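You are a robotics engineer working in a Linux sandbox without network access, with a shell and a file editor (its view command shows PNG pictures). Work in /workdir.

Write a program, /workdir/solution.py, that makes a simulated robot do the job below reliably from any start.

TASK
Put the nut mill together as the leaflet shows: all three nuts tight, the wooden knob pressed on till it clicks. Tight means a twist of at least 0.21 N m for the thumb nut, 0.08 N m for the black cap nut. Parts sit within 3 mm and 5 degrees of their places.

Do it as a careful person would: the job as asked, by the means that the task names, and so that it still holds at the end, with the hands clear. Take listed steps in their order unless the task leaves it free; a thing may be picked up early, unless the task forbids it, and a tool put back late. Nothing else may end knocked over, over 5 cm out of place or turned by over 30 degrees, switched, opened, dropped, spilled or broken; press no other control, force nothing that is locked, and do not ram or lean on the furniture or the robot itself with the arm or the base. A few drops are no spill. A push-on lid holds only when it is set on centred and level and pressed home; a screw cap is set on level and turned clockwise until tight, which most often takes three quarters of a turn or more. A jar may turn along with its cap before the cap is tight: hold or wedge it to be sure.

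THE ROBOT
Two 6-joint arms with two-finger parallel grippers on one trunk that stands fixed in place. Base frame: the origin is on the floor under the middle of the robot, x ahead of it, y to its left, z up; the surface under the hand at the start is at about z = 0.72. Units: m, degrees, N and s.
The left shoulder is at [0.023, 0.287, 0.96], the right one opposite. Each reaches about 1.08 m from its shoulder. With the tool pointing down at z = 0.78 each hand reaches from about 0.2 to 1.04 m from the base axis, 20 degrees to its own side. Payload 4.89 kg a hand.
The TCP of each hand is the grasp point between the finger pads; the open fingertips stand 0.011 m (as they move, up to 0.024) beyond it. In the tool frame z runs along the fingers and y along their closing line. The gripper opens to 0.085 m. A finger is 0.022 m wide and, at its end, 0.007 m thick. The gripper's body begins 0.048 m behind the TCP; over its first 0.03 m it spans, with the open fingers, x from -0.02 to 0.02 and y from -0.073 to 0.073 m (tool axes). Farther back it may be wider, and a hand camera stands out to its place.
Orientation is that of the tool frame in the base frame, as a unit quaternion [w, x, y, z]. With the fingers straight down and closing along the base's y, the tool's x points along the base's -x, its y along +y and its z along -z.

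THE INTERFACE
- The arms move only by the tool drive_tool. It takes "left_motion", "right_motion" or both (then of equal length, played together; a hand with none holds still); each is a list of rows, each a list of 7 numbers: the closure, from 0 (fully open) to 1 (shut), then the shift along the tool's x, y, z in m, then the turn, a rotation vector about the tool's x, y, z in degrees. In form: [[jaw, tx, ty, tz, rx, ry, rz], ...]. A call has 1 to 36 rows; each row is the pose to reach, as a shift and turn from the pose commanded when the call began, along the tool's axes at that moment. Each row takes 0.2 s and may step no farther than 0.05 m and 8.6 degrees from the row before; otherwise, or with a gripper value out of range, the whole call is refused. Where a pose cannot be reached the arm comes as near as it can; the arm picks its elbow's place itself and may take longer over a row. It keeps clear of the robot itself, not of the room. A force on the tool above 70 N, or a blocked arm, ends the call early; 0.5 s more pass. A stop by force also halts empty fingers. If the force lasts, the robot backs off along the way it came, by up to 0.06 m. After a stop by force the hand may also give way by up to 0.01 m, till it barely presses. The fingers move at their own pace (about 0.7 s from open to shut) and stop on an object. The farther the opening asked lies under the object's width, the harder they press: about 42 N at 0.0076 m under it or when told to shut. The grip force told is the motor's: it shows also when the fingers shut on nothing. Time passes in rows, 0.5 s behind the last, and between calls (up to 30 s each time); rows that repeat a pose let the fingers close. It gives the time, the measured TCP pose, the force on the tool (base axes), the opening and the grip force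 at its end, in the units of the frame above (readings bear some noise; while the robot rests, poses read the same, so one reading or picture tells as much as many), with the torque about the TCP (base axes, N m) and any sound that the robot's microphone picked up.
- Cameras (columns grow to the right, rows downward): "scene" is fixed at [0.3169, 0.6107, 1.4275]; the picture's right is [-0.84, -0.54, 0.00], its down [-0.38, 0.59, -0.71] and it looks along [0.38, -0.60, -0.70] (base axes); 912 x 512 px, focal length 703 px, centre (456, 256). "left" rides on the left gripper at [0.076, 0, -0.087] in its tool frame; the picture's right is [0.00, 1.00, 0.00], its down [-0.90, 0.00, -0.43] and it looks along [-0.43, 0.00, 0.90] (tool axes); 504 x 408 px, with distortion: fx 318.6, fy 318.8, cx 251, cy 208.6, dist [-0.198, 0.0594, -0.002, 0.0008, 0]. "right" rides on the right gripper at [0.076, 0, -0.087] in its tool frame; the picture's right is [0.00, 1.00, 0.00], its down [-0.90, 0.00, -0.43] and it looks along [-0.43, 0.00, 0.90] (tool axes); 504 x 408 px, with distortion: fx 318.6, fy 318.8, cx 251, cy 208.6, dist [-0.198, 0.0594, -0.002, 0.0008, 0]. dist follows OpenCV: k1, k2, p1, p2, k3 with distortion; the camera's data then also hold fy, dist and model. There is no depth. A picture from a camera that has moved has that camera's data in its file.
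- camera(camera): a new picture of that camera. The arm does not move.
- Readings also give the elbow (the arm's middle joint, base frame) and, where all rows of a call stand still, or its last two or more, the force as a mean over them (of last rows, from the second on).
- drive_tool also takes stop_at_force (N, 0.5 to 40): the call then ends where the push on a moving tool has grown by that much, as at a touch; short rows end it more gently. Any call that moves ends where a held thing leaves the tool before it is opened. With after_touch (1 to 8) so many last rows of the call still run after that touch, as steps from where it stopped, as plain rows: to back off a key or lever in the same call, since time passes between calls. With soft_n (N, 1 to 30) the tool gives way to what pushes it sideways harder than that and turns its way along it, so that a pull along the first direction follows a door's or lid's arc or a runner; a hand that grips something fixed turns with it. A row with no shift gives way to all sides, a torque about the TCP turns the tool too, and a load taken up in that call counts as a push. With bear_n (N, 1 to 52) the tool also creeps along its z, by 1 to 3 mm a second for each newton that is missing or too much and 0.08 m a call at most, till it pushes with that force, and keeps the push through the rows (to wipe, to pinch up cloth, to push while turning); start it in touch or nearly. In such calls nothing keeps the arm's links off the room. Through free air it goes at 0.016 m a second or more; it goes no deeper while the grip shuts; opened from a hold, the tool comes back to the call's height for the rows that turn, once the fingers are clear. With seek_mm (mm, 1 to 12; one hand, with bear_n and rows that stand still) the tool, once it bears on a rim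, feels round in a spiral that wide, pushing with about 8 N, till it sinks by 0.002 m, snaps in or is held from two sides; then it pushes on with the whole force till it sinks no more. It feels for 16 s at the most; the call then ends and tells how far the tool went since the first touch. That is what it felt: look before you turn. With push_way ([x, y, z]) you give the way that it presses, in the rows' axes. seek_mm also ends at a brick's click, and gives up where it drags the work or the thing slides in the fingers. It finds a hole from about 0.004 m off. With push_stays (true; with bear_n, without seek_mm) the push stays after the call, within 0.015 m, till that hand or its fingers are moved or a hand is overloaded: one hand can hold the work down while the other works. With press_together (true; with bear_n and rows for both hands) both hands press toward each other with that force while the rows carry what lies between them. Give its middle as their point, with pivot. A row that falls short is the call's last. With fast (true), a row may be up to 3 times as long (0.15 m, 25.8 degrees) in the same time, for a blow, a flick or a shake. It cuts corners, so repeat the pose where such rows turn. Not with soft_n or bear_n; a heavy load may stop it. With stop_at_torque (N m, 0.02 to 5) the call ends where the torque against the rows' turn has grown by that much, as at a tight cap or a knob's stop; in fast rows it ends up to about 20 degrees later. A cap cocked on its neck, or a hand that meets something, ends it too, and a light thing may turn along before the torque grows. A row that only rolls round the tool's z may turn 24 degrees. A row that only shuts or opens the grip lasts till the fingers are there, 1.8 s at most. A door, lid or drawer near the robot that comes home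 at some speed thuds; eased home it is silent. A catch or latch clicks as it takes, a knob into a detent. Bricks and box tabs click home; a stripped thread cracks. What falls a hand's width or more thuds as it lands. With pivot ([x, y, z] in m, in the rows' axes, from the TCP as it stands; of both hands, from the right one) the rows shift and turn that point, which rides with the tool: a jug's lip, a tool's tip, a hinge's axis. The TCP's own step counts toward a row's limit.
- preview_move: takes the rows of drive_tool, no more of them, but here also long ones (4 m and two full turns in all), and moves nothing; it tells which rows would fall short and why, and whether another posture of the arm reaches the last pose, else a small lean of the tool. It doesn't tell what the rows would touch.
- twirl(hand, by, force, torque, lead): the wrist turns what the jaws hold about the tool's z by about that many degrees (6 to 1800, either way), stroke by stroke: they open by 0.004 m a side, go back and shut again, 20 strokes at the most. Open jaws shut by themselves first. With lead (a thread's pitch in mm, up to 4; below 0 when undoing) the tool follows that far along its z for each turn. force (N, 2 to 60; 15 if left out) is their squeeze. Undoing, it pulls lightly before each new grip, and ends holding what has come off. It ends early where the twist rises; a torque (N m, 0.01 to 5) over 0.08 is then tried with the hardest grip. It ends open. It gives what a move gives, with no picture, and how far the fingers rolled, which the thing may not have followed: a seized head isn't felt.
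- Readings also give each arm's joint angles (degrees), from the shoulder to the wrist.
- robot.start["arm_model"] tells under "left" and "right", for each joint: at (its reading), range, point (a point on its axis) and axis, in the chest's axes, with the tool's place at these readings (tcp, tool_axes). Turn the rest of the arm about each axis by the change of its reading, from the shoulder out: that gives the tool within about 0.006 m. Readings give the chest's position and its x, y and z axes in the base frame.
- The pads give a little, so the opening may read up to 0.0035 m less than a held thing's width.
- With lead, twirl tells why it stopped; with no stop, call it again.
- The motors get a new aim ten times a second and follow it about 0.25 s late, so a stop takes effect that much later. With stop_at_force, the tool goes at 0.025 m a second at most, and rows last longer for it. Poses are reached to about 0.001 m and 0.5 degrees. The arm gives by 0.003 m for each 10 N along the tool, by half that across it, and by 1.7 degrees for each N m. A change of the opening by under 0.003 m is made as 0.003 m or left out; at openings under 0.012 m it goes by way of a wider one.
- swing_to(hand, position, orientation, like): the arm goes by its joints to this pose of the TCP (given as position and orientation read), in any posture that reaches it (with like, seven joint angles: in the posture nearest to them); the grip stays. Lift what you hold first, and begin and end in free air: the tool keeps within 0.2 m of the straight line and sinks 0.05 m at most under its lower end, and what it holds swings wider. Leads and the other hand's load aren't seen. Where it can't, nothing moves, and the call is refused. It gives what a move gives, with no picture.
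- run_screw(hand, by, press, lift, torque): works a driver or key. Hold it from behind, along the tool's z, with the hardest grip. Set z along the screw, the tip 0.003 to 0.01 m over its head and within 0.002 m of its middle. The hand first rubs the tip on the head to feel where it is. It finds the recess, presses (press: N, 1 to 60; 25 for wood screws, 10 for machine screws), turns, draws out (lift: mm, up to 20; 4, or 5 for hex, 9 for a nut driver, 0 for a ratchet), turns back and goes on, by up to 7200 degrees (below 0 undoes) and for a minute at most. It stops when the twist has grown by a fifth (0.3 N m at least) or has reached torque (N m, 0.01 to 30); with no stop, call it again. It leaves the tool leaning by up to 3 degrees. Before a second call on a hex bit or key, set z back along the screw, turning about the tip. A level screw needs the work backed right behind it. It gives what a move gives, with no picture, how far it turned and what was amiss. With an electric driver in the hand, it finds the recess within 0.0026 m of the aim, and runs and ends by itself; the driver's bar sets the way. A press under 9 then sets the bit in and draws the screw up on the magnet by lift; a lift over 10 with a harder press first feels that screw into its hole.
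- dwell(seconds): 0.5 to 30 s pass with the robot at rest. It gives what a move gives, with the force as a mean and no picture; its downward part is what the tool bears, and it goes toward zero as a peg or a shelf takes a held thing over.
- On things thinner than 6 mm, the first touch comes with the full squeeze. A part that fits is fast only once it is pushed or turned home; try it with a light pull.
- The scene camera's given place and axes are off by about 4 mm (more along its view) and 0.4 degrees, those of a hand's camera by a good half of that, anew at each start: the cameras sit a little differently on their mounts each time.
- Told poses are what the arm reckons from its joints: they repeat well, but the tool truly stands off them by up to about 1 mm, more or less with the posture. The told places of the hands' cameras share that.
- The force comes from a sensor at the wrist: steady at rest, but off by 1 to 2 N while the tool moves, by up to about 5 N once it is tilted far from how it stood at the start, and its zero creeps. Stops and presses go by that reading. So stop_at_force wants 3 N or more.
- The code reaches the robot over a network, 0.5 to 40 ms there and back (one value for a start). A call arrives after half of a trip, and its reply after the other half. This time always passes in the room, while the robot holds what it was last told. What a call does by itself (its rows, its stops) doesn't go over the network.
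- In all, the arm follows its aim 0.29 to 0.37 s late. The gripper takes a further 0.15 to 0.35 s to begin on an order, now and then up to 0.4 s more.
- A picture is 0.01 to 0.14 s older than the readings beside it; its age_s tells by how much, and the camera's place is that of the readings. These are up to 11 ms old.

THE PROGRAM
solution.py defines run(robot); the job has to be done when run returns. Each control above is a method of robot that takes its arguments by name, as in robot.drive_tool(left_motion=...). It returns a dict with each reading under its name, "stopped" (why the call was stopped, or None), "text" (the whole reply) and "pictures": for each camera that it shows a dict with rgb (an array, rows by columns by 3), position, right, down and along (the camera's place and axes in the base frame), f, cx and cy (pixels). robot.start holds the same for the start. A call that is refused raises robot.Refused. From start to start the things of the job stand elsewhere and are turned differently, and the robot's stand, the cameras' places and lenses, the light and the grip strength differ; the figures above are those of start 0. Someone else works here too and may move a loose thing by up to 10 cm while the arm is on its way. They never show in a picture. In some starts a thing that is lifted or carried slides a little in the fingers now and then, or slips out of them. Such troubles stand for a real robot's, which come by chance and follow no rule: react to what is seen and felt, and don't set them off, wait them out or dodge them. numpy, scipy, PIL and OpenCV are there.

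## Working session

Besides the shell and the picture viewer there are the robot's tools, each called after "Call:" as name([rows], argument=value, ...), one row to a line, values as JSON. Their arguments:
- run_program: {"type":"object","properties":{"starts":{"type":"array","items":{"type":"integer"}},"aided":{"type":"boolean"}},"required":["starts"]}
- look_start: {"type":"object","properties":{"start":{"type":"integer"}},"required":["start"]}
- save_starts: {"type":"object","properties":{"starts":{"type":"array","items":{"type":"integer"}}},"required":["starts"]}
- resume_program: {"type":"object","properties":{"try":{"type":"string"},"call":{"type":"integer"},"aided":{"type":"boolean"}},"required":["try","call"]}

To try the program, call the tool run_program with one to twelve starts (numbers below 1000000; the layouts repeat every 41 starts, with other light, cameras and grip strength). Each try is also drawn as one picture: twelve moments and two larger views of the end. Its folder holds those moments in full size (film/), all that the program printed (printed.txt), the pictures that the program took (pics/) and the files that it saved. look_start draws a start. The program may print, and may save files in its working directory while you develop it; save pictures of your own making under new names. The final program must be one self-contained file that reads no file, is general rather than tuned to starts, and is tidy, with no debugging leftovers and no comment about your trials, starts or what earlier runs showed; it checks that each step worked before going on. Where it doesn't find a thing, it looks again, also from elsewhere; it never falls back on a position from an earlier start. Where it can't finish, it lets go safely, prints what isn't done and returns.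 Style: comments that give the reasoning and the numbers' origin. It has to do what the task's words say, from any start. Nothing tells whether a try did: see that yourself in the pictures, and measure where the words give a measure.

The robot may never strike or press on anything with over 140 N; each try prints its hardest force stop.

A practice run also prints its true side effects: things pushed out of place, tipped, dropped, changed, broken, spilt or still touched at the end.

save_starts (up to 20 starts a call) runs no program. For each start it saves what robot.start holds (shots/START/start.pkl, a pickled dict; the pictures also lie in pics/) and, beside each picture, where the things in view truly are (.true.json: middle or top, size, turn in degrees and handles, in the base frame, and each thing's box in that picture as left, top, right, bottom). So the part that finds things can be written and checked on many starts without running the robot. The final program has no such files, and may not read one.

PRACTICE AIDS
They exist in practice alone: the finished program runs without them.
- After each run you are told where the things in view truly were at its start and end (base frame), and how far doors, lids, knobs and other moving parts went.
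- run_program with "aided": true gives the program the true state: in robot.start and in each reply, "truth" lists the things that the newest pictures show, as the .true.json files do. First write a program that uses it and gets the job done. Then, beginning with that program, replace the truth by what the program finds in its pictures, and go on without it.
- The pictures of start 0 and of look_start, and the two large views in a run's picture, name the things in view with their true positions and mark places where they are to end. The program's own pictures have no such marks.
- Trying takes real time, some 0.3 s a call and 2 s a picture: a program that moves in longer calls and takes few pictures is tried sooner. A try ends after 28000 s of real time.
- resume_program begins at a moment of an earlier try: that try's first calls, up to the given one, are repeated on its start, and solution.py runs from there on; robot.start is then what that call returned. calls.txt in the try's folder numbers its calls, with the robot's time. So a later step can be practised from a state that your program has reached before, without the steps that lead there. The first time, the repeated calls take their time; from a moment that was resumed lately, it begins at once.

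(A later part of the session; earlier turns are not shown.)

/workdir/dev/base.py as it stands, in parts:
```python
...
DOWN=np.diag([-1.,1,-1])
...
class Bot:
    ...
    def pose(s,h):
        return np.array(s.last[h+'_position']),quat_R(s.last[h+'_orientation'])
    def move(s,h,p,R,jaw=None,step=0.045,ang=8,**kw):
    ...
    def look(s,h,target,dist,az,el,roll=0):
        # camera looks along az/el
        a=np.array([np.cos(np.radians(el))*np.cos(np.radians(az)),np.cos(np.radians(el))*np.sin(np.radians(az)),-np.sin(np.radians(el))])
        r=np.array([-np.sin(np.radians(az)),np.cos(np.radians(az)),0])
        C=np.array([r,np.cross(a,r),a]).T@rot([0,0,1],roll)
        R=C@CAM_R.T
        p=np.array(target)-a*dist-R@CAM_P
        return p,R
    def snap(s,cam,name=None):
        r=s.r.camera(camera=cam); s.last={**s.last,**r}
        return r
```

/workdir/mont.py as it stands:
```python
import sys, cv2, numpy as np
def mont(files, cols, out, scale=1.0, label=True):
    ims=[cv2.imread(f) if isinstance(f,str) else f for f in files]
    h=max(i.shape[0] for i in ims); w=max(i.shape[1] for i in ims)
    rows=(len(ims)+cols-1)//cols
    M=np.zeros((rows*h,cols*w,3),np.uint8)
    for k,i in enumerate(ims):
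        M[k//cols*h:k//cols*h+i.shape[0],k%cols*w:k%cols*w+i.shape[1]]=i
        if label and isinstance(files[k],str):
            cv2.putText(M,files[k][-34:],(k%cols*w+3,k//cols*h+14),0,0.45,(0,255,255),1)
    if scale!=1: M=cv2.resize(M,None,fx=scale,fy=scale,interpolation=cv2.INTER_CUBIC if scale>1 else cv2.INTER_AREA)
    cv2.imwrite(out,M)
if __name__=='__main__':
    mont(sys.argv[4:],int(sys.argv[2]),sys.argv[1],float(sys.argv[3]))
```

Call:
run_program(starts=[1], aided=true)

```text
start 1: the program ran to its end; ended at 9 s after 14 calls; force stops 0; side effects: none; picture: runs/004_start1/film.png
truly, at the start (base frame, m): mill body middle [0.747, -0.035, 0.805], turned -90.0 degrees; catch drawer middle [0.722, 0.186, 0.751], turned -85.0 degrees; grinding ring middle [0.622, 0.381, 0.74], turned -170.0 degrees; red hopper middle [0.792, 0.338, 0.754], turned -42.0 degrees; grinding shaft middle [0.598, 0.302, 0.735], turned 29.0 degrees; black bridge middle [0.765, -0.368, 0.74], turned -93.0 degrees; white bush middle [0.703, -0.18, 0.737], turned 22.0 degrees; blue collar middle [0.609, -0.158, 0.731], turned -120.0 degrees; mill crank middle [0.687, -0.388, 0.749], turned 92.0 degrees; thumb nut middle [0.795, -0.215, 0.735], turned 149.0 degrees; thumb nut middle [0.63, -0.314, 0.735], turned -77.0 degrees; black cap nut middle [0.613, -0.378, 0.738], turned -107.0 degrees; wooden knob middle [0.678, -0.236, 0.742], turned -109.0 degrees; mill parts board middle [0.696, -0.319, 0.728], turned -93.0 degrees; flour scoop middle [0.9, -0.48, 0.736], turned -86.0 degrees; hopper board middle [0.715, 0.271, 0.731], turned -85.0 degrees
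truly, at the end (base frame, m): mill body middle [0.747, -0.035, 0.805], turned -90.0 degrees; catch drawer middle [0.722, 0.186, 0.751], turned -85.0 degrees; grinding ring middle [0.622, 0.381, 0.74], turned -170.0 degrees; red hopper middle [0.792, 0.338, 0.754], turned -42.0 degrees; grinding shaft middle [0.598, 0.302, 0.735], turned 29.0 degrees; black bridge middle [0.765, -0.368, 0.74], turned -93.0 degrees; white bush middle [0.703, -0.18, 0.737], turned 22.0 degrees; blue collar middle [0.609, -0.158, 0.731], turned -120.0 degrees; mill crank middle [0.687, -0.388, 0.749], turned 92.0 degrees; thumb nut middle [0.795, -0.215, 0.735], turned 149.0 degrees; thumb nut middle [0.63, -0.314, 0.735], turned -77.0 degrees; black cap nut middle [0.613, -0.378, 0.738], turned -107.0 degrees; wooden knob middle [0.678, -0.236, 0.742], turned -109.0 degrees; right box latch middle [1.101, 0.164, 0.835], turned to 0.0 degrees (shut 0.0, open 80.0); small zip bag middle [0.885, 0.001, 0.722]; mill parts board middle [0.696, -0.319, 0.728], turned -93.0 degrees
truly, parts that move: right box latch turns from 0 (shut) to 80 (open) degrees: 0 at the start, 0 to 0 on the way, 0 at the end
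['Refused', 'start']
t: 4.2
left_position: [0.8677, 0.0813, 1.0905]
left_orientation: [0.07, 0.001, 0.998, -0.001]
left_contact_force: [-0.5, 0.1, 0.0]
left_moment: [-0.05, -0.07, 0.01]
left_finger_gap: 0.0853
left_grasp_force: 0.1
left_joint angles: [14.5, 63.5, 0.0, 1.3, 72.5, 91.9, 14.3]
left_elbow: [0.4269, 0.3178, 1.1501]
left hand out of reach, approached as far as the arm can: row 1 (row 1: joint 3 at its end (1 is at the shoulder); short by 0.039 m and 1.0 degrees)
right_position: [0.6454, -0.4033, 1.063]
right_orientation: [0.0, -0.001, 1.0, -0.001]
right_contact_force: [0.0, 0.5, 0.1]
right_moment: [-0.05, 0.0, -0.01]
right_finger_gap: 0.0853
right_grasp_force: 0.1
right_joint angles: [-11.5, 11.5, 0.0, 89.0, 100.5, 90.1, -11.6]
right_elbow: [0.1441, -0.4299, 1.3761]
left joints allow a turn about the tool's z of: [180.0, -160.0]
chest position: [0.0, -0.0, 0.9601]
chest axes: [[1.0, 0.0, -0.0001], [0.0, 1.0, 0.0], [0.0001, 0.0, 1.0]] dict_keys(['stopped', 'text', 't', 'left_position', 'left_orientation', 'left_contact_force', 'left_moment', 'left_finger_gap', 'left_grasp_force', 'left_joint angles', 'left_elbow', 'left hand out of reach, approached as far as the arm can', 'right_position', 'right_orientation', 'right_contact_force', 'right_moment', 'right_finger_gap', 'right_grasp_force', 'right_joint angles', 'right_elbow', "left joints allow a turn about the tool's z of", 'chest position', 'chest axes', 'truth', 'pictures']) dict_keys([])
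[1.14289514 0.05       0.97245188] [0.8677, 0.0813, 1.0905] None
taken dict_keys(['stopped', 'text', 'taken', 'truth', 'pictures']) dict_keys(['left'])
[ 1.14289514 -0.11        0.97245188] [0.8702, 0.0794, 1.0881] None
[ 1.10374514 -0.11        0.90090188] [0.8725, 0.0768, 1.0845] None
[1.10374514 0.05       0.90090188] [0.879, 0.0761, 1.0776] None
[1.06749514 0.05       0.83465188] [0.8974, 0.0748, 1.0504] None
[ 1.06749514 -0.11        0.83465188] [0.9018, 0.0696, 1.044] None
```

```bash
cd /workdir; cat > dev/ex1.py <<'E'
def run(robot):
    b=Bot(robot)
    for k,(fz,y) in enumerate([(.72,.06),(.72,-.10),(.45,-.10),(.45,.06),(.2,.06),(.2,-.10)]):
        t=np.array([1.05+.145*fz,y,.725+.265*fz])
        p,R=b.look('left',t,0.17,-10,46)
        if k==0: b.move('left',[0.8,0.1,1.12],R)
        r=b.move('left',p,R)
        print(p,r['left_position'],r['stopped'],r['left_joint angles'])
        r=b.snap('left')
E
cat dev/base.py dev/ex1.py > solution.py; ls runs/004_start1 runs/004_start1/*; cat runs/004_start1/calls.txt | cut -c1-200 | head -5
```

```text
runs/004_start1/calls.txt
runs/004_start1/film.png
runs/004_start1/printed.txt
runs/004_start1/solution.py

runs/004_start1:
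calls.txt
film
film.png
pics
printed.txt
solution.py

runs/004_start1/film:
00_0s.png
01_0s.png
02_0s.png
03_5s.png
04_5s.png
05_5s.png
06_5s.png
07_5s.png
08_5s.png
09_9s.png
10_9s.png
11_9s.png

runs/004_start1/pics:
000_left.json
000_left.png
000_right.json
000_right.png
000_scene.json
000_scene.png
004_left.json
004_left.png
007_left.json
007_left.png
009_left.json
009_left.png
011_left.json
011_left.png
013_left.json
013_left.png
015_left.json
015_left.png
1 2.0 s drive_tool
2 3.3 s drive_tool
3 4.2 s drive_tool
4 4.2 s camera
5 5.1 s drive_tool
```

Call:
run_program(starts=[1], aided=true)

```text
start 1: the program ran to its end; ended at 9 s after 13 calls; force stops 0; side effects: none; picture: runs/005_start1/film.png
truly, at the start (base frame, m): mill body middle [0.747, -0.035, 0.805], turned -90.0 degrees; catch drawer middle [0.722, 0.186, 0.751], turned -85.0 degrees; grinding ring middle [0.622, 0.381, 0.74], turned -170.0 degrees; red hopper middle [0.792, 0.338, 0.754], turned -42.0 degrees; grinding shaft middle [0.598, 0.302, 0.735], turned 29.0 degrees; black bridge middle [0.765, -0.368, 0.74], turned -93.0 degrees; white bush middle [0.703, -0.18, 0.737], turned 22.0 degrees; blue collar middle [0.609, -0.158, 0.731], turned -120.0 degrees; mill crank middle [0.687, -0.388, 0.749], turned 92.0 degrees; thumb nut middle [0.795, -0.215, 0.735], turned 149.0 degrees; thumb nut middle [0.63, -0.314, 0.735], turned -77.0 degrees; black cap nut middle [0.613, -0.378, 0.738], turned -107.0 degrees; wooden knob middle [0.678, -0.236, 0.742], turned -109.0 degrees; mill parts board middle [0.696, -0.319, 0.728], turned -93.0 degrees; flour scoop middle [0.9, -0.48, 0.736], turned -86.0 degrees; hopper board middle [0.715, 0.271, 0.731], turned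 -85.0 degrees
truly, at the end (base frame, m): mill body middle [0.747, -0.035, 0.805], turned -90.0 degrees; catch drawer middle [0.722, 0.186, 0.751], turned -85.0 degrees; grinding ring middle [0.622, 0.381, 0.74], turned -170.0 degrees; red hopper middle [0.792, 0.338, 0.754], turned -42.0 degrees; grinding shaft middle [0.598, 0.302, 0.735], turned 29.0 degrees; black bridge middle [0.765, -0.368, 0.74], turned -93.0 degrees; white bush middle [0.703, -0.18, 0.737], turned 22.0 degrees; blue collar middle [0.609, -0.158, 0.731], turned -120.0 degrees; mill crank middle [0.687, -0.388, 0.749], turned 92.0 degrees; thumb nut middle [0.795, -0.215, 0.735], turned 149.0 degrees; thumb nut middle [0.63, -0.314, 0.735], turned -77.0 degrees; black cap nut middle [0.613, -0.378, 0.738], turned -107.0 degrees; wooden knob middle [0.678, -0.236, 0.742], turned -109.0 degrees; right box latch middle [1.101, 0.164, 0.835], turned to 0.0 degrees (shut 0.0, open 80.0); mill leaflet middle [1.15, -0.03, 0.853], turned -88.0 degrees; storage box lid middle [1.101, 0.289, 0.843], turned -90.0 degrees
truly, parts that move: right box latch turns from 0 (shut) to 80 (open) degrees: 0 at the start, 0 to 0 on the way, 0 at the end
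[1.13622888 0.06320406 0.97964528] [0.9401, 0.0851, 1.0609] None [12.9, 68.1, 0.0, 1.1, 87.8, 91.0, 2.5]
[ 1.13622888 -0.09679594  0.97964528] [0.9412, 0.0842, 1.0598] None [12.9, 68.2, 0.0, 1.1, 88.2, 90.9, 2.5]
[ 1.09707888 -0.09679594  0.90809528] [0.9417, 0.0818, 1.0576] None [13.1, 68.4, 0.0, 1.1, 88.4, 91.0, 2.7]
[1.09707888 0.06320406 0.90809528] [0.9452, 0.0819, 1.0535] None [12.9, 68.7, 0.0, 1.3, 89.2, 90.5, 2.6]
[1.06082888 0.06320406 0.84184528] [0.9528, 0.0812, 1.0354] None [12.9, 70.0, 0.0, 1.5, 91.0, 90.8, 2.6]
[ 1.06082888 -0.09679594  0.84184528] [0.9548, 0.076, 1.0273] None [13.2, 70.8, 0.0, 1.1, 91.6, 90.9, 2.8]
```

```bash
cd /workdir; cat > dev/ex1.py <<'E'
def run(robot):
    b=Bot(robot)
    for k,(fz,y) in enumerate([(.75,.0),(.75,-.16),(.47,-.16),(.47,.0),(.25,.0),(.25,-.16)]):
        t=np.array([1.0+.145*fz,y,.725+.265*fz])
        p,R=b.look('left',t,0.165,-15,20 if k<4 else 28)
        if k==0: b.move('left',[0.8,0.1,1.12],R)
        r=b.move('left',p,R)
        print(p,r['left_position'],r['stopped'],r['left_joint angles'])
        r=b.snap('left')
    print([t for t in r['truth'] if 'leaf' in t['name']])
E
cat dev/base.py dev/ex1.py > solution.py
```

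```text
(no output)
```

Call:
run_program(starts=[20], aided=true)

```text
start 20: the program ran to its end; ended at 10 s after 13 calls; force stops 0; side effects: none; picture: runs/006_start20/film.png
truly, at the start (base frame, m): mill body middle [0.636, -0.087, 0.805], turned -92.0 degrees; catch drawer middle [0.655, 0.107, 0.751], turned -90.0 degrees; grinding ring middle [0.581, 0.337, 0.74], turned 162.0 degrees; red hopper middle [0.741, 0.246, 0.754], turned 135.0 degrees; grinding shaft middle [0.556, 0.216, 0.739], turned -2.0 degrees; black bridge middle [0.738, -0.409, 0.74], turned -93.0 degrees; white bush middle [0.68, -0.222, 0.737], turned -24.0 degrees; blue collar middle [0.542, -0.26, 0.726], turned 112.0 degrees; mill crank middle [0.602, -0.518, 0.738], turned -14.0 degrees; thumb nut middle [0.582, -0.309, 0.735], turned -109.0 degrees; thumb nut middle [0.652, -0.302, 0.735], turned 74.0 degrees; black cap nut middle [0.615, -0.419, 0.738], turned 156.0 degrees; wooden knob middle [0.746, -0.298, 0.742], turned -171.0 degrees; hopper board middle [0.655, 0.192, 0.731], turned -90.0 degrees; mill parts board middle [0.669, -0.359, 0.728], turned -93.0 degrees; flour scoop middle [0.85, -0.53, 0.736], turned -86.0 degrees
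truly, at the end (base frame, m): mill body middle [0.636, -0.087, 0.805], turned -92.0 degrees; catch drawer middle [0.655, 0.107, 0.751], turned -90.0 degrees; grinding ring middle [0.581, 0.337, 0.74], turned 162.0 degrees; red hopper middle [0.741, 0.246, 0.754], turned 135.0 degrees; grinding shaft middle [0.556, 0.216, 0.739], turned -2.0 degrees; black bridge middle [0.738, -0.409, 0.74], turned -93.0 degrees; white bush middle [0.68, -0.222, 0.737], turned -24.0 degrees; blue collar middle [0.542, -0.26, 0.726], turned 112.0 degrees; mill crank middle [0.602, -0.518, 0.738], turned -14.0 degrees; thumb nut middle [0.582, -0.309, 0.735], turned -109.0 degrees; thumb nut middle [0.652, -0.302, 0.735], turned 74.0 degrees; black cap nut middle [0.615, -0.419, 0.738], turned 156.0 degrees; wooden knob middle [0.746, -0.298, 0.742], turned -171.0 degrees; mill leaflet middle [1.123, -0.082, 0.853], turned -91.0 degrees; right box latch middle [1.051, 0.114, 0.835], turned to 0.0 degrees (shut 0.0, open 80.0); torn zip bag middle [0.925, -0.158, 0.722]
truly, parts that move: right box latch turns from 0 (shut) to 80 (open) degrees: 0 at the start, 0 to 0 on the way, 0 at the end; storage box handle turns from 0 (shut) to 180 (open) degrees: -0 at the start, -0 to -0 on the way, -0 at the end
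[1.07023514 0.01032002 0.97133508] [1.0377, 0.0216, 0.9888] None [14.9, 79.2, 0.0, 3.3, 127.1, 90.0, 0.0]
[ 1.07023514 -0.14967998  0.97133508] [1.0368, 0.0196, 0.9893] None [15.0, 79.0, 0.0, 3.8, 127.3, 90.1, 0.1]
[ 1.02963514 -0.14967998  0.89713508] [1.0347, 0.012, 0.9838] None [15.5, 80.6, 0.0, 1.2, 126.4, 90.4, 0.4]
[1.02963514 0.01032002 0.89713508] [1.0305, 0.01, 0.8973] None [15.7, 77.8, 0.0, 19.7, 142.2, 90.6, 0.6]
[1.00450687 0.00850555 0.8439213 ] [1.0043, 0.0078, 0.8439] None [16.2, 76.6, 0.0, 25.1, 138.3, 90.6, 0.7]
[ 1.00450687 -0.15149445  0.8439213 ] [1.0033, -0.0373, 0.8431] None [19.0, 87.5, 0.0, 2.5, 126.5, 92.2, 3.0]
[{'name': 'mill leaflet', 'centre': [1.123, -0.082, 0.853], 'size': [0.35, 0.193, 0.265], 'yaw': -91.0, 'tilt': 0, 'foot_top_z': [0.72, 0.985]}]
```

```bash
cd /workdir; ls runs/006_start20/pics; python3 -c "
import cv2,glob
from mont import mont
fs=sorted(glob.glob('runs/006_start20/pics/*_left.png'))[1:]
mont([cv2.rotate(cv2.imread(f),cv2.ROTATE_180) for f in fs],3,'v/a.png',1.25)"
```

```text
000_left.json
000_left.png
000_right.json
000_right.png
000_scene.json
000_scene.png
003_left.json
003_left.png
006_left.json
006_left.png
008_left.json
008_left.png
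010_left.json
010_left.png
012_left.json
012_left.png
014_left.json
014_left.png
```

View /workdir/v/a.png

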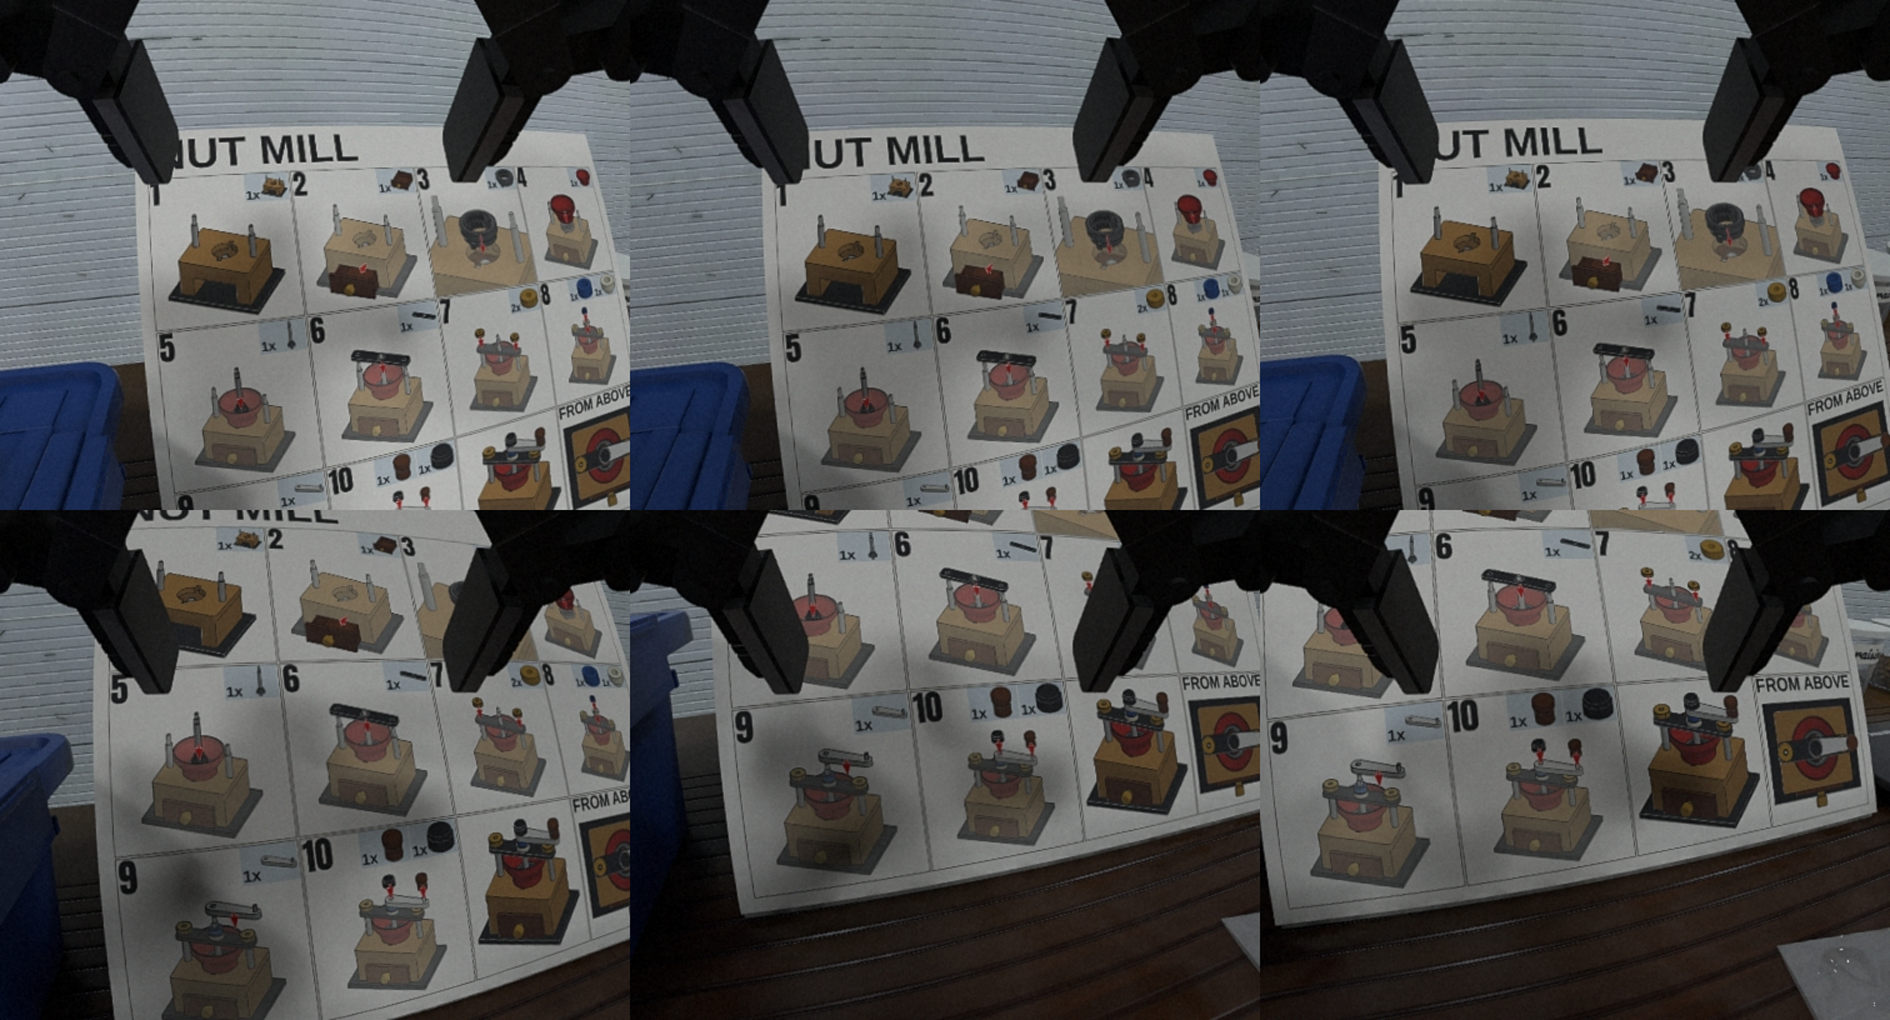

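```bash
cd /workdir; cat >> dev/base.py <<'E'

MIR=np.diag([1.,-1,1])
def ik(h,p,R):
    p=np.array(p,float)
    if h=='left': p=MIR@p; R=MIR@R@MIR
    z=R[:,2]; W=p-0.242*z-np.array([0.06,-0.42,0.96])
    D=np.hypot(W[0],W[1])
    if D<0.15: return None
    q1=np.arctan2(W[1],W[0])-np.arcsin(0.134/D)
    e=np.array([np.cos(q1),np.sin(q1),0]); n=np.array([-e[1],e[0],0])
    a=np.cross(z,n); a/=np.linalg.norm(a)+1e-12
    q6=np.arccos(np.clip(z@n,-1,1))
    W1=W-0.1*a; r,hh=W1@e,W1[2]
    c=(r*r+hh*hh-0.425**2-0.392**2)/(2*.425*.392)
    if abs(c)>1: return None
    q4=np.arccos(c); q2=np.arctan2(r,hh)-np.arctan2(.392*np.sin(q4),.425+.392*c)
    q5=q2+q4+np.pi/2-np.arctan2(a@e,a[2])
    q7=np.arctan2(np.cross(-a,R[:,0])@z,-a@R[:,0])
    q=np.degrees([q1,q2,0,q4,q5,q6,q7]); q[4]=(q[4]+66)%360-66
    return q
def ok(h,p,R):
    q=ik(h,p,R)
    return q is not None and 10<q[3]<160 and 15<q[5]<165 and abs(q[6])<172
E
cat > dev/ex1.py <<'E'
def run(robot):
    b=Bot(robot)
    T={}
    for t in robot.start['truth']: T.setdefault(t['name'],np.array(t['centre']))
    def view(h,t,d,az,el,name,up=0.99):
        p,R=b.look(h,t,d,az,el)
        if not ok(h,p,R): print('no',name,ik(h,p,R)); return
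        p0,R0=b.pose(h)
        if up:
            b.move(h,[p0[0],p0[1],max(up,p0[2])],R0); b.move(h,[p[0],p[1],max(up,p[2])],R)
        r=b.move(h,p,R,stop_at_force=None) if 0 else b.move(h,p,R)
        print(name,p,r[h+'_position'],r['stopped'],r[h+'_joint angles'],np.round(ik(h,p,R),1))
        r=b.snap(h); print([t for t in r['truth'] if 'leaf' in t['name']])
    b.move('left',[0.55,0.3,1.05],DOWN)
    m=T['mill body']
    view('right',T['black bridge'],0.16,0,80,'bridge')
    view('right',T['mill crank'],0.15,0,80,'crank')
    view('right',T['white bush'],0.14,-20,70,'bush')
    view('right',T['thumb nut'],0.14,0,70,'nut')
    view('right',m+[0,0,0.01],0.19,0,88,'mill top')
    view('right',m+[0,0,0.01],0.15,0,75,'mill top')
    b.move('right',[0.8,-0.25,1.05],b.look('right',m,.1,15,20)[1])
    for fz,y in [(.72,-.24),(.47,-.24),(.25,-.23)]:
        t=np.array([1.05+.145*fz,y,.725+.265*fz])
        view('right',t,0.15,12,20,'leaf',up=0)
    b.move('right',[0.8,-0.25,1.05],b.look('right',m,.1,15,20)[1])
    b.move('right',[0.5,-0.25,1.05],b.look('right',m,.1,15,20)[1])
    view('right',m+[-.05,0,-0.01],0.22,0,5,'mill front',up=0.99)
    view('right',m+[-.05,0,-0.03],0.18,0,10,'mill front',up=0)
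    b.move('right',[0.5,-0.4,1.05],DOWN)
    view('left',T['grinding ring'],0.14,0,85,'ring')
    view('left',T['grinding ring'],0.14,0,35,'ring')
    view('left',T['grinding shaft'],0.18,0,15,'shaft')
    view('left',T['red hopper'],0.17,0,85,'hopper')
    view('left',T['red hopper'],0.19,-20,30,'hopper')
    view('left',T['catch drawer'],0.18,0,85,'drawer')
E
cat dev/base.py dev/ex1.py > solution.py
python3 -c "
import pickle,numpy as np
for s in range(43):
    d=pickle.load(open(f'shots/{s}/start.pkl','rb'))
    print(s,[int(np.percentile(d['pictures'][c]['rgb'],95)) for c in ('left','right')],end='; ')
"
```

```text
0 [155, 144]; 1 [151, 147]; 2 [150, 187]; 3 [160, 136]; 4 [143, 158]; 5 [171, 166]; 6 [165, 188]; 7 [148, 160]; 8 [160, 178]; 9 [167, 153]; 10 [178, 216]; 11 [145, 151]; 12 [141, 150]; 13 [142, 137]; 14 [151, 134]; 15 [136, 157]; 16 [150, 153]; 17 [156, 159]; 18 [156, 141]; 19 [119, 150]; 20 [146, 139]; 21 [207, 161]; 22 [181, 174]; 23 [152, 145]; 24 [125, 137]; 25 [134, 139]; 26 [180, 176]; 27 [157, 159]; 28 [135, 151]; 29 [168, 185]; 30 [142, 155]; 31 [180, 145]; 32 [143, 159]; 33 [148, 124]; 34 [165, 135]; 35 [134, 141]; 36 [253, 159]; 37 [160, 127]; 38 [161, 163]; 39 [156, 177]; 40 [145, 175]; 41 [143, 151]; 42 [168, 167]; 
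```

Call:
run_program(starts=[5], aided=true)

```text
start 5: the program ran to its end; ended at 84 s after 63 calls; force stops 0; side effects: none; picture: runs/007_start5/film.png
truly, at the start (base frame, m): mill body middle [0.698, -0.132, 0.805], turned -91.0 degrees; catch drawer middle [0.763, 0.044, 0.751], turned -86.0 degrees; grinding ring middle [0.602, 0.289, 0.737], turned 172.0 degrees; red hopper middle [0.792, 0.219, 0.754], turned 39.0 degrees; grinding shaft middle [0.641, 0.15, 0.798], turned -87.0 degrees; black bridge middle [0.794, -0.462, 0.74], turned -93.0 degrees; white bush middle [0.705, -0.339, 0.737], turned 105.0 degrees; blue collar middle [0.744, -0.555, 0.734], turned 164.0 degrees; mill crank middle [0.663, -0.509, 0.748], turned 179.0 degrees; thumb nut middle [0.811, -0.33, 0.735], turned 63.0 degrees; thumb nut middle [0.656, -0.566, 0.733], turned 75.0 degrees; black cap nut middle [0.733, -0.45, 0.738], turned -125.0 degrees; wooden knob middle [0.725, -0.248, 0.733], turned 80.0 degrees; hopper board middle [0.708, 0.138, 0.731], turned -87.0 degrees; mill parts board middle [0.724, -0.414, 0.728], turned -93.0 degrees
truly, at the end (base frame, m): mill body middle [0.698, -0.132, 0.805], turned -91.0 degrees; catch drawer middle [0.763, 0.044, 0.751], turned -86.0 degrees; grinding ring middle [0.602, 0.289, 0.737], turned 172.0 degrees; red hopper middle [0.792, 0.219, 0.754], turned 39.0 degrees; grinding shaft middle [0.641, 0.15, 0.798], turned -87.0 degrees; black bridge middle [0.794, -0.462, 0.74], turned -93.0 degrees; white bush middle [0.705, -0.339, 0.737], turned 105.0 degrees; blue collar middle [0.744, -0.555, 0.734], turned 164.0 degrees; mill crank middle [0.663, -0.509, 0.748], turned 179.0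 degrees; thumb nut middle [0.811, -0.33, 0.735], turned 63.0 degrees; thumb nut middle [0.656, -0.566, 0.733], turned 75.0 degrees; black cap nut middle [0.733, -0.45, 0.738], turned -125.0 degrees; wooden knob middle [0.725, -0.248, 0.733], turned 80.0 degrees; hopper board middle [0.708, 0.138, 0.731], turned -87.0 degrees; small zip bag middle [0.885, -0.099, 0.722]; clear tub middle [0.951, 0.189, 0.747], turned -90.0 degrees
truly, parts that move: kitchen scale tare button slides from 0 (shut) to 2 (open) mm: -0 at the start, -0 to -0 on the way, -0 at the end
None [-5.6, 41.0, 0.0, 89.9, 125.5, 88.8, 14.1] [ -5.7  41.    0.   89.8 125.4  88.6  14.2]
[]
nut [ 0.83037259 -0.33        0.77263966] [0.8313, -0.3297, 0.7727] None [-3.1, 54.1, 0.0, 64.2, 112.6, 90.4, -2.9] [ -3.2  53.9   0.   64.6 113.   90.3  -3.2]
[]
mill top [ 0.72631075 -0.132       0.89478053] [0.7261, -0.1325, 0.8942] None [11.2, 50.4, 0.0, 50.8, 78.1, 85.5, 10.1] [11.2 50.4  0.  50.6 77.9 85.5 10.3]
[]
mill top [ 0.71799119 -0.132       0.86046726] [0.7179, -0.1314, 0.8606] None [12.2, 42.8, 0.0, 70.5, 103.1, 87.9, 11.7] [ 12.1  42.8   0.   70.6 103.1  87.8  11.9]
[]
no leaf None
leaf [ 1.09293519 -0.24535957  0.89200477] [1.0928, -0.2457, 0.8915] None [0.3, 75.3, 0.0, 25.2, 143.8, 81.8, -8.4] [  0.4  75.2   0.   25.6 144.7  81.9  -8.4]
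[{'name': 'mill leaflet', 'centre': [1.16, -0.133, 0.853], 'size': [0.35, 0.193, 0.265], 'yaw': -90.0, 'tilt': 0, 'foot_top_z': [0.72, 0.985]}]
leaf [ 1.06103519 -0.23535957  0.83370477] [1.0614, -0.2359, 0.8337] None [1.1, 72.3, 0.0, 40.9, 157.8, 82.5, -7.9] [  1.1  72.2   0.   40.7 156.9  82.4  -7.9]
[{'name': 'mill leaflet', 'centre': [1.16, -0.133, 0.853], 'size': [0.35, 0.193, 0.265], 'yaw': -90.0, 'tilt': 0, 'foot_top_z': [0.72, 0.985]}]
mill front [ 0.54237851 -0.132       0.83543719] [0.543, -0.1322, 0.8353] None [26.8, 44.0, 0.0, 132.4, 233.1, 113.1, 14.2] [ 26.7  43.9   0.  132.5 233.  112.8  14.4]
[]
mill front [ 0.58569708 -0.132       0.81754291] [0.5852, -0.1326, 0.8173] None [23.1, 43.9, 0.0, 127.6, 223.8, 108.2, 13.9] [ 23.4  43.8   0.  127.3 223.3 108.8  14.1]
[]
ring [0.63045434 0.289      0.76834313] [0.6319, 0.289, 0.769] None [-0.3, 39.2, 0.0, 92.1, 110.6, 90.0, -0.3] [ -0.3  39.    0.   92.5 111.   90.1  -0.2]
[]
ring [0.59627987 0.289      0.77894427] [0.5958, 0.2887, 0.7784] None [-0.4, 32.5, 0.0, 132.7, 194.8, 89.8, -0.6] [ -0.4  32.4   0.  132.6 194.4  89.8  -0.4]
[]
shaft [0.58264202 0.15       0.84581108] [0.5838, 0.1497, 0.846] None [20.5, 34.9, 0.0, 130.0, 212.4, 105.3, 13.6] [ 20.5  35.    0.  130.1 212.7 105.5  13.7]
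[]
hopper [0.81783967 0.219      0.81522897] [0.8178, 0.2187, 0.8157] None [4.5, 62.7, 0.0, 38.7, 81.0, 88.2, 4.4] [ 4.5 62.8  0.  38.6 80.9 88.4  4.2]
[]
hopper [0.74252019 0.23700918 0.82028611] [0.7433, 0.2374, 0.8208] None [0.3, 37.7, 0.0, 109.7, 180.3, 79.3, -16.4] [  0.2  37.7   0.  109.8 180.4  79.  -16.5]
[]
drawer [0.78796811 0.044      0.82219092] [0.7868, 0.0437, 0.8221] None [16.2, 70.2, 0.0, 22.8, 73.0, 84.2, 15.0] [16.2 70.2  0.  22.8 73.3 84.4 15.2]
[]
```

```bash
cd /workdir; python3 -c "
import cv2,glob,numpy as np
from mont import mont
fs=sorted(glob.glob('runs/007_start5/pics/*.png'))[3:]
print(fs)
def g(f): return cv2.rotate((255*(cv2.imread(f)/255.)**0.7).astype(np.uint8),cv2.ROTATE_180)
mont([g(f) for f in fs[:6]],3,'v/a.png',1.3)
mont([g(f) for f in fs[6:10]],2,'v/b.png',1.7)
mont([g(f) for f in fs[10:]],3,'v/c.png',1.3)"
```

```text
['runs/007_start5/pics/006_right.png', 'runs/007_start5/pics/011_right.png', 'runs/007_start5/pics/016_right.png', 'runs/007_start5/pics/020_right.png', 'runs/007_start5/pics/025_right.png', 'runs/007_start5/pics/030_right.png', 'runs/007_start5/pics/034_right.png', 'runs/007_start5/pics/036_right.png', 'runs/007_start5/pics/043_right.png', 'runs/007_start5/pics/046_right.png', 'runs/007_start5/pics/052_left.png', 'runs/007_start5/pics/057_left.png', 'runs/007_start5/pics/061_left.png', 'runs/007_start5/pics/066_left.png', 'runs/007_start5/pics/071_left.png', 'runs/007_start5/pics/076_left.png']
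```

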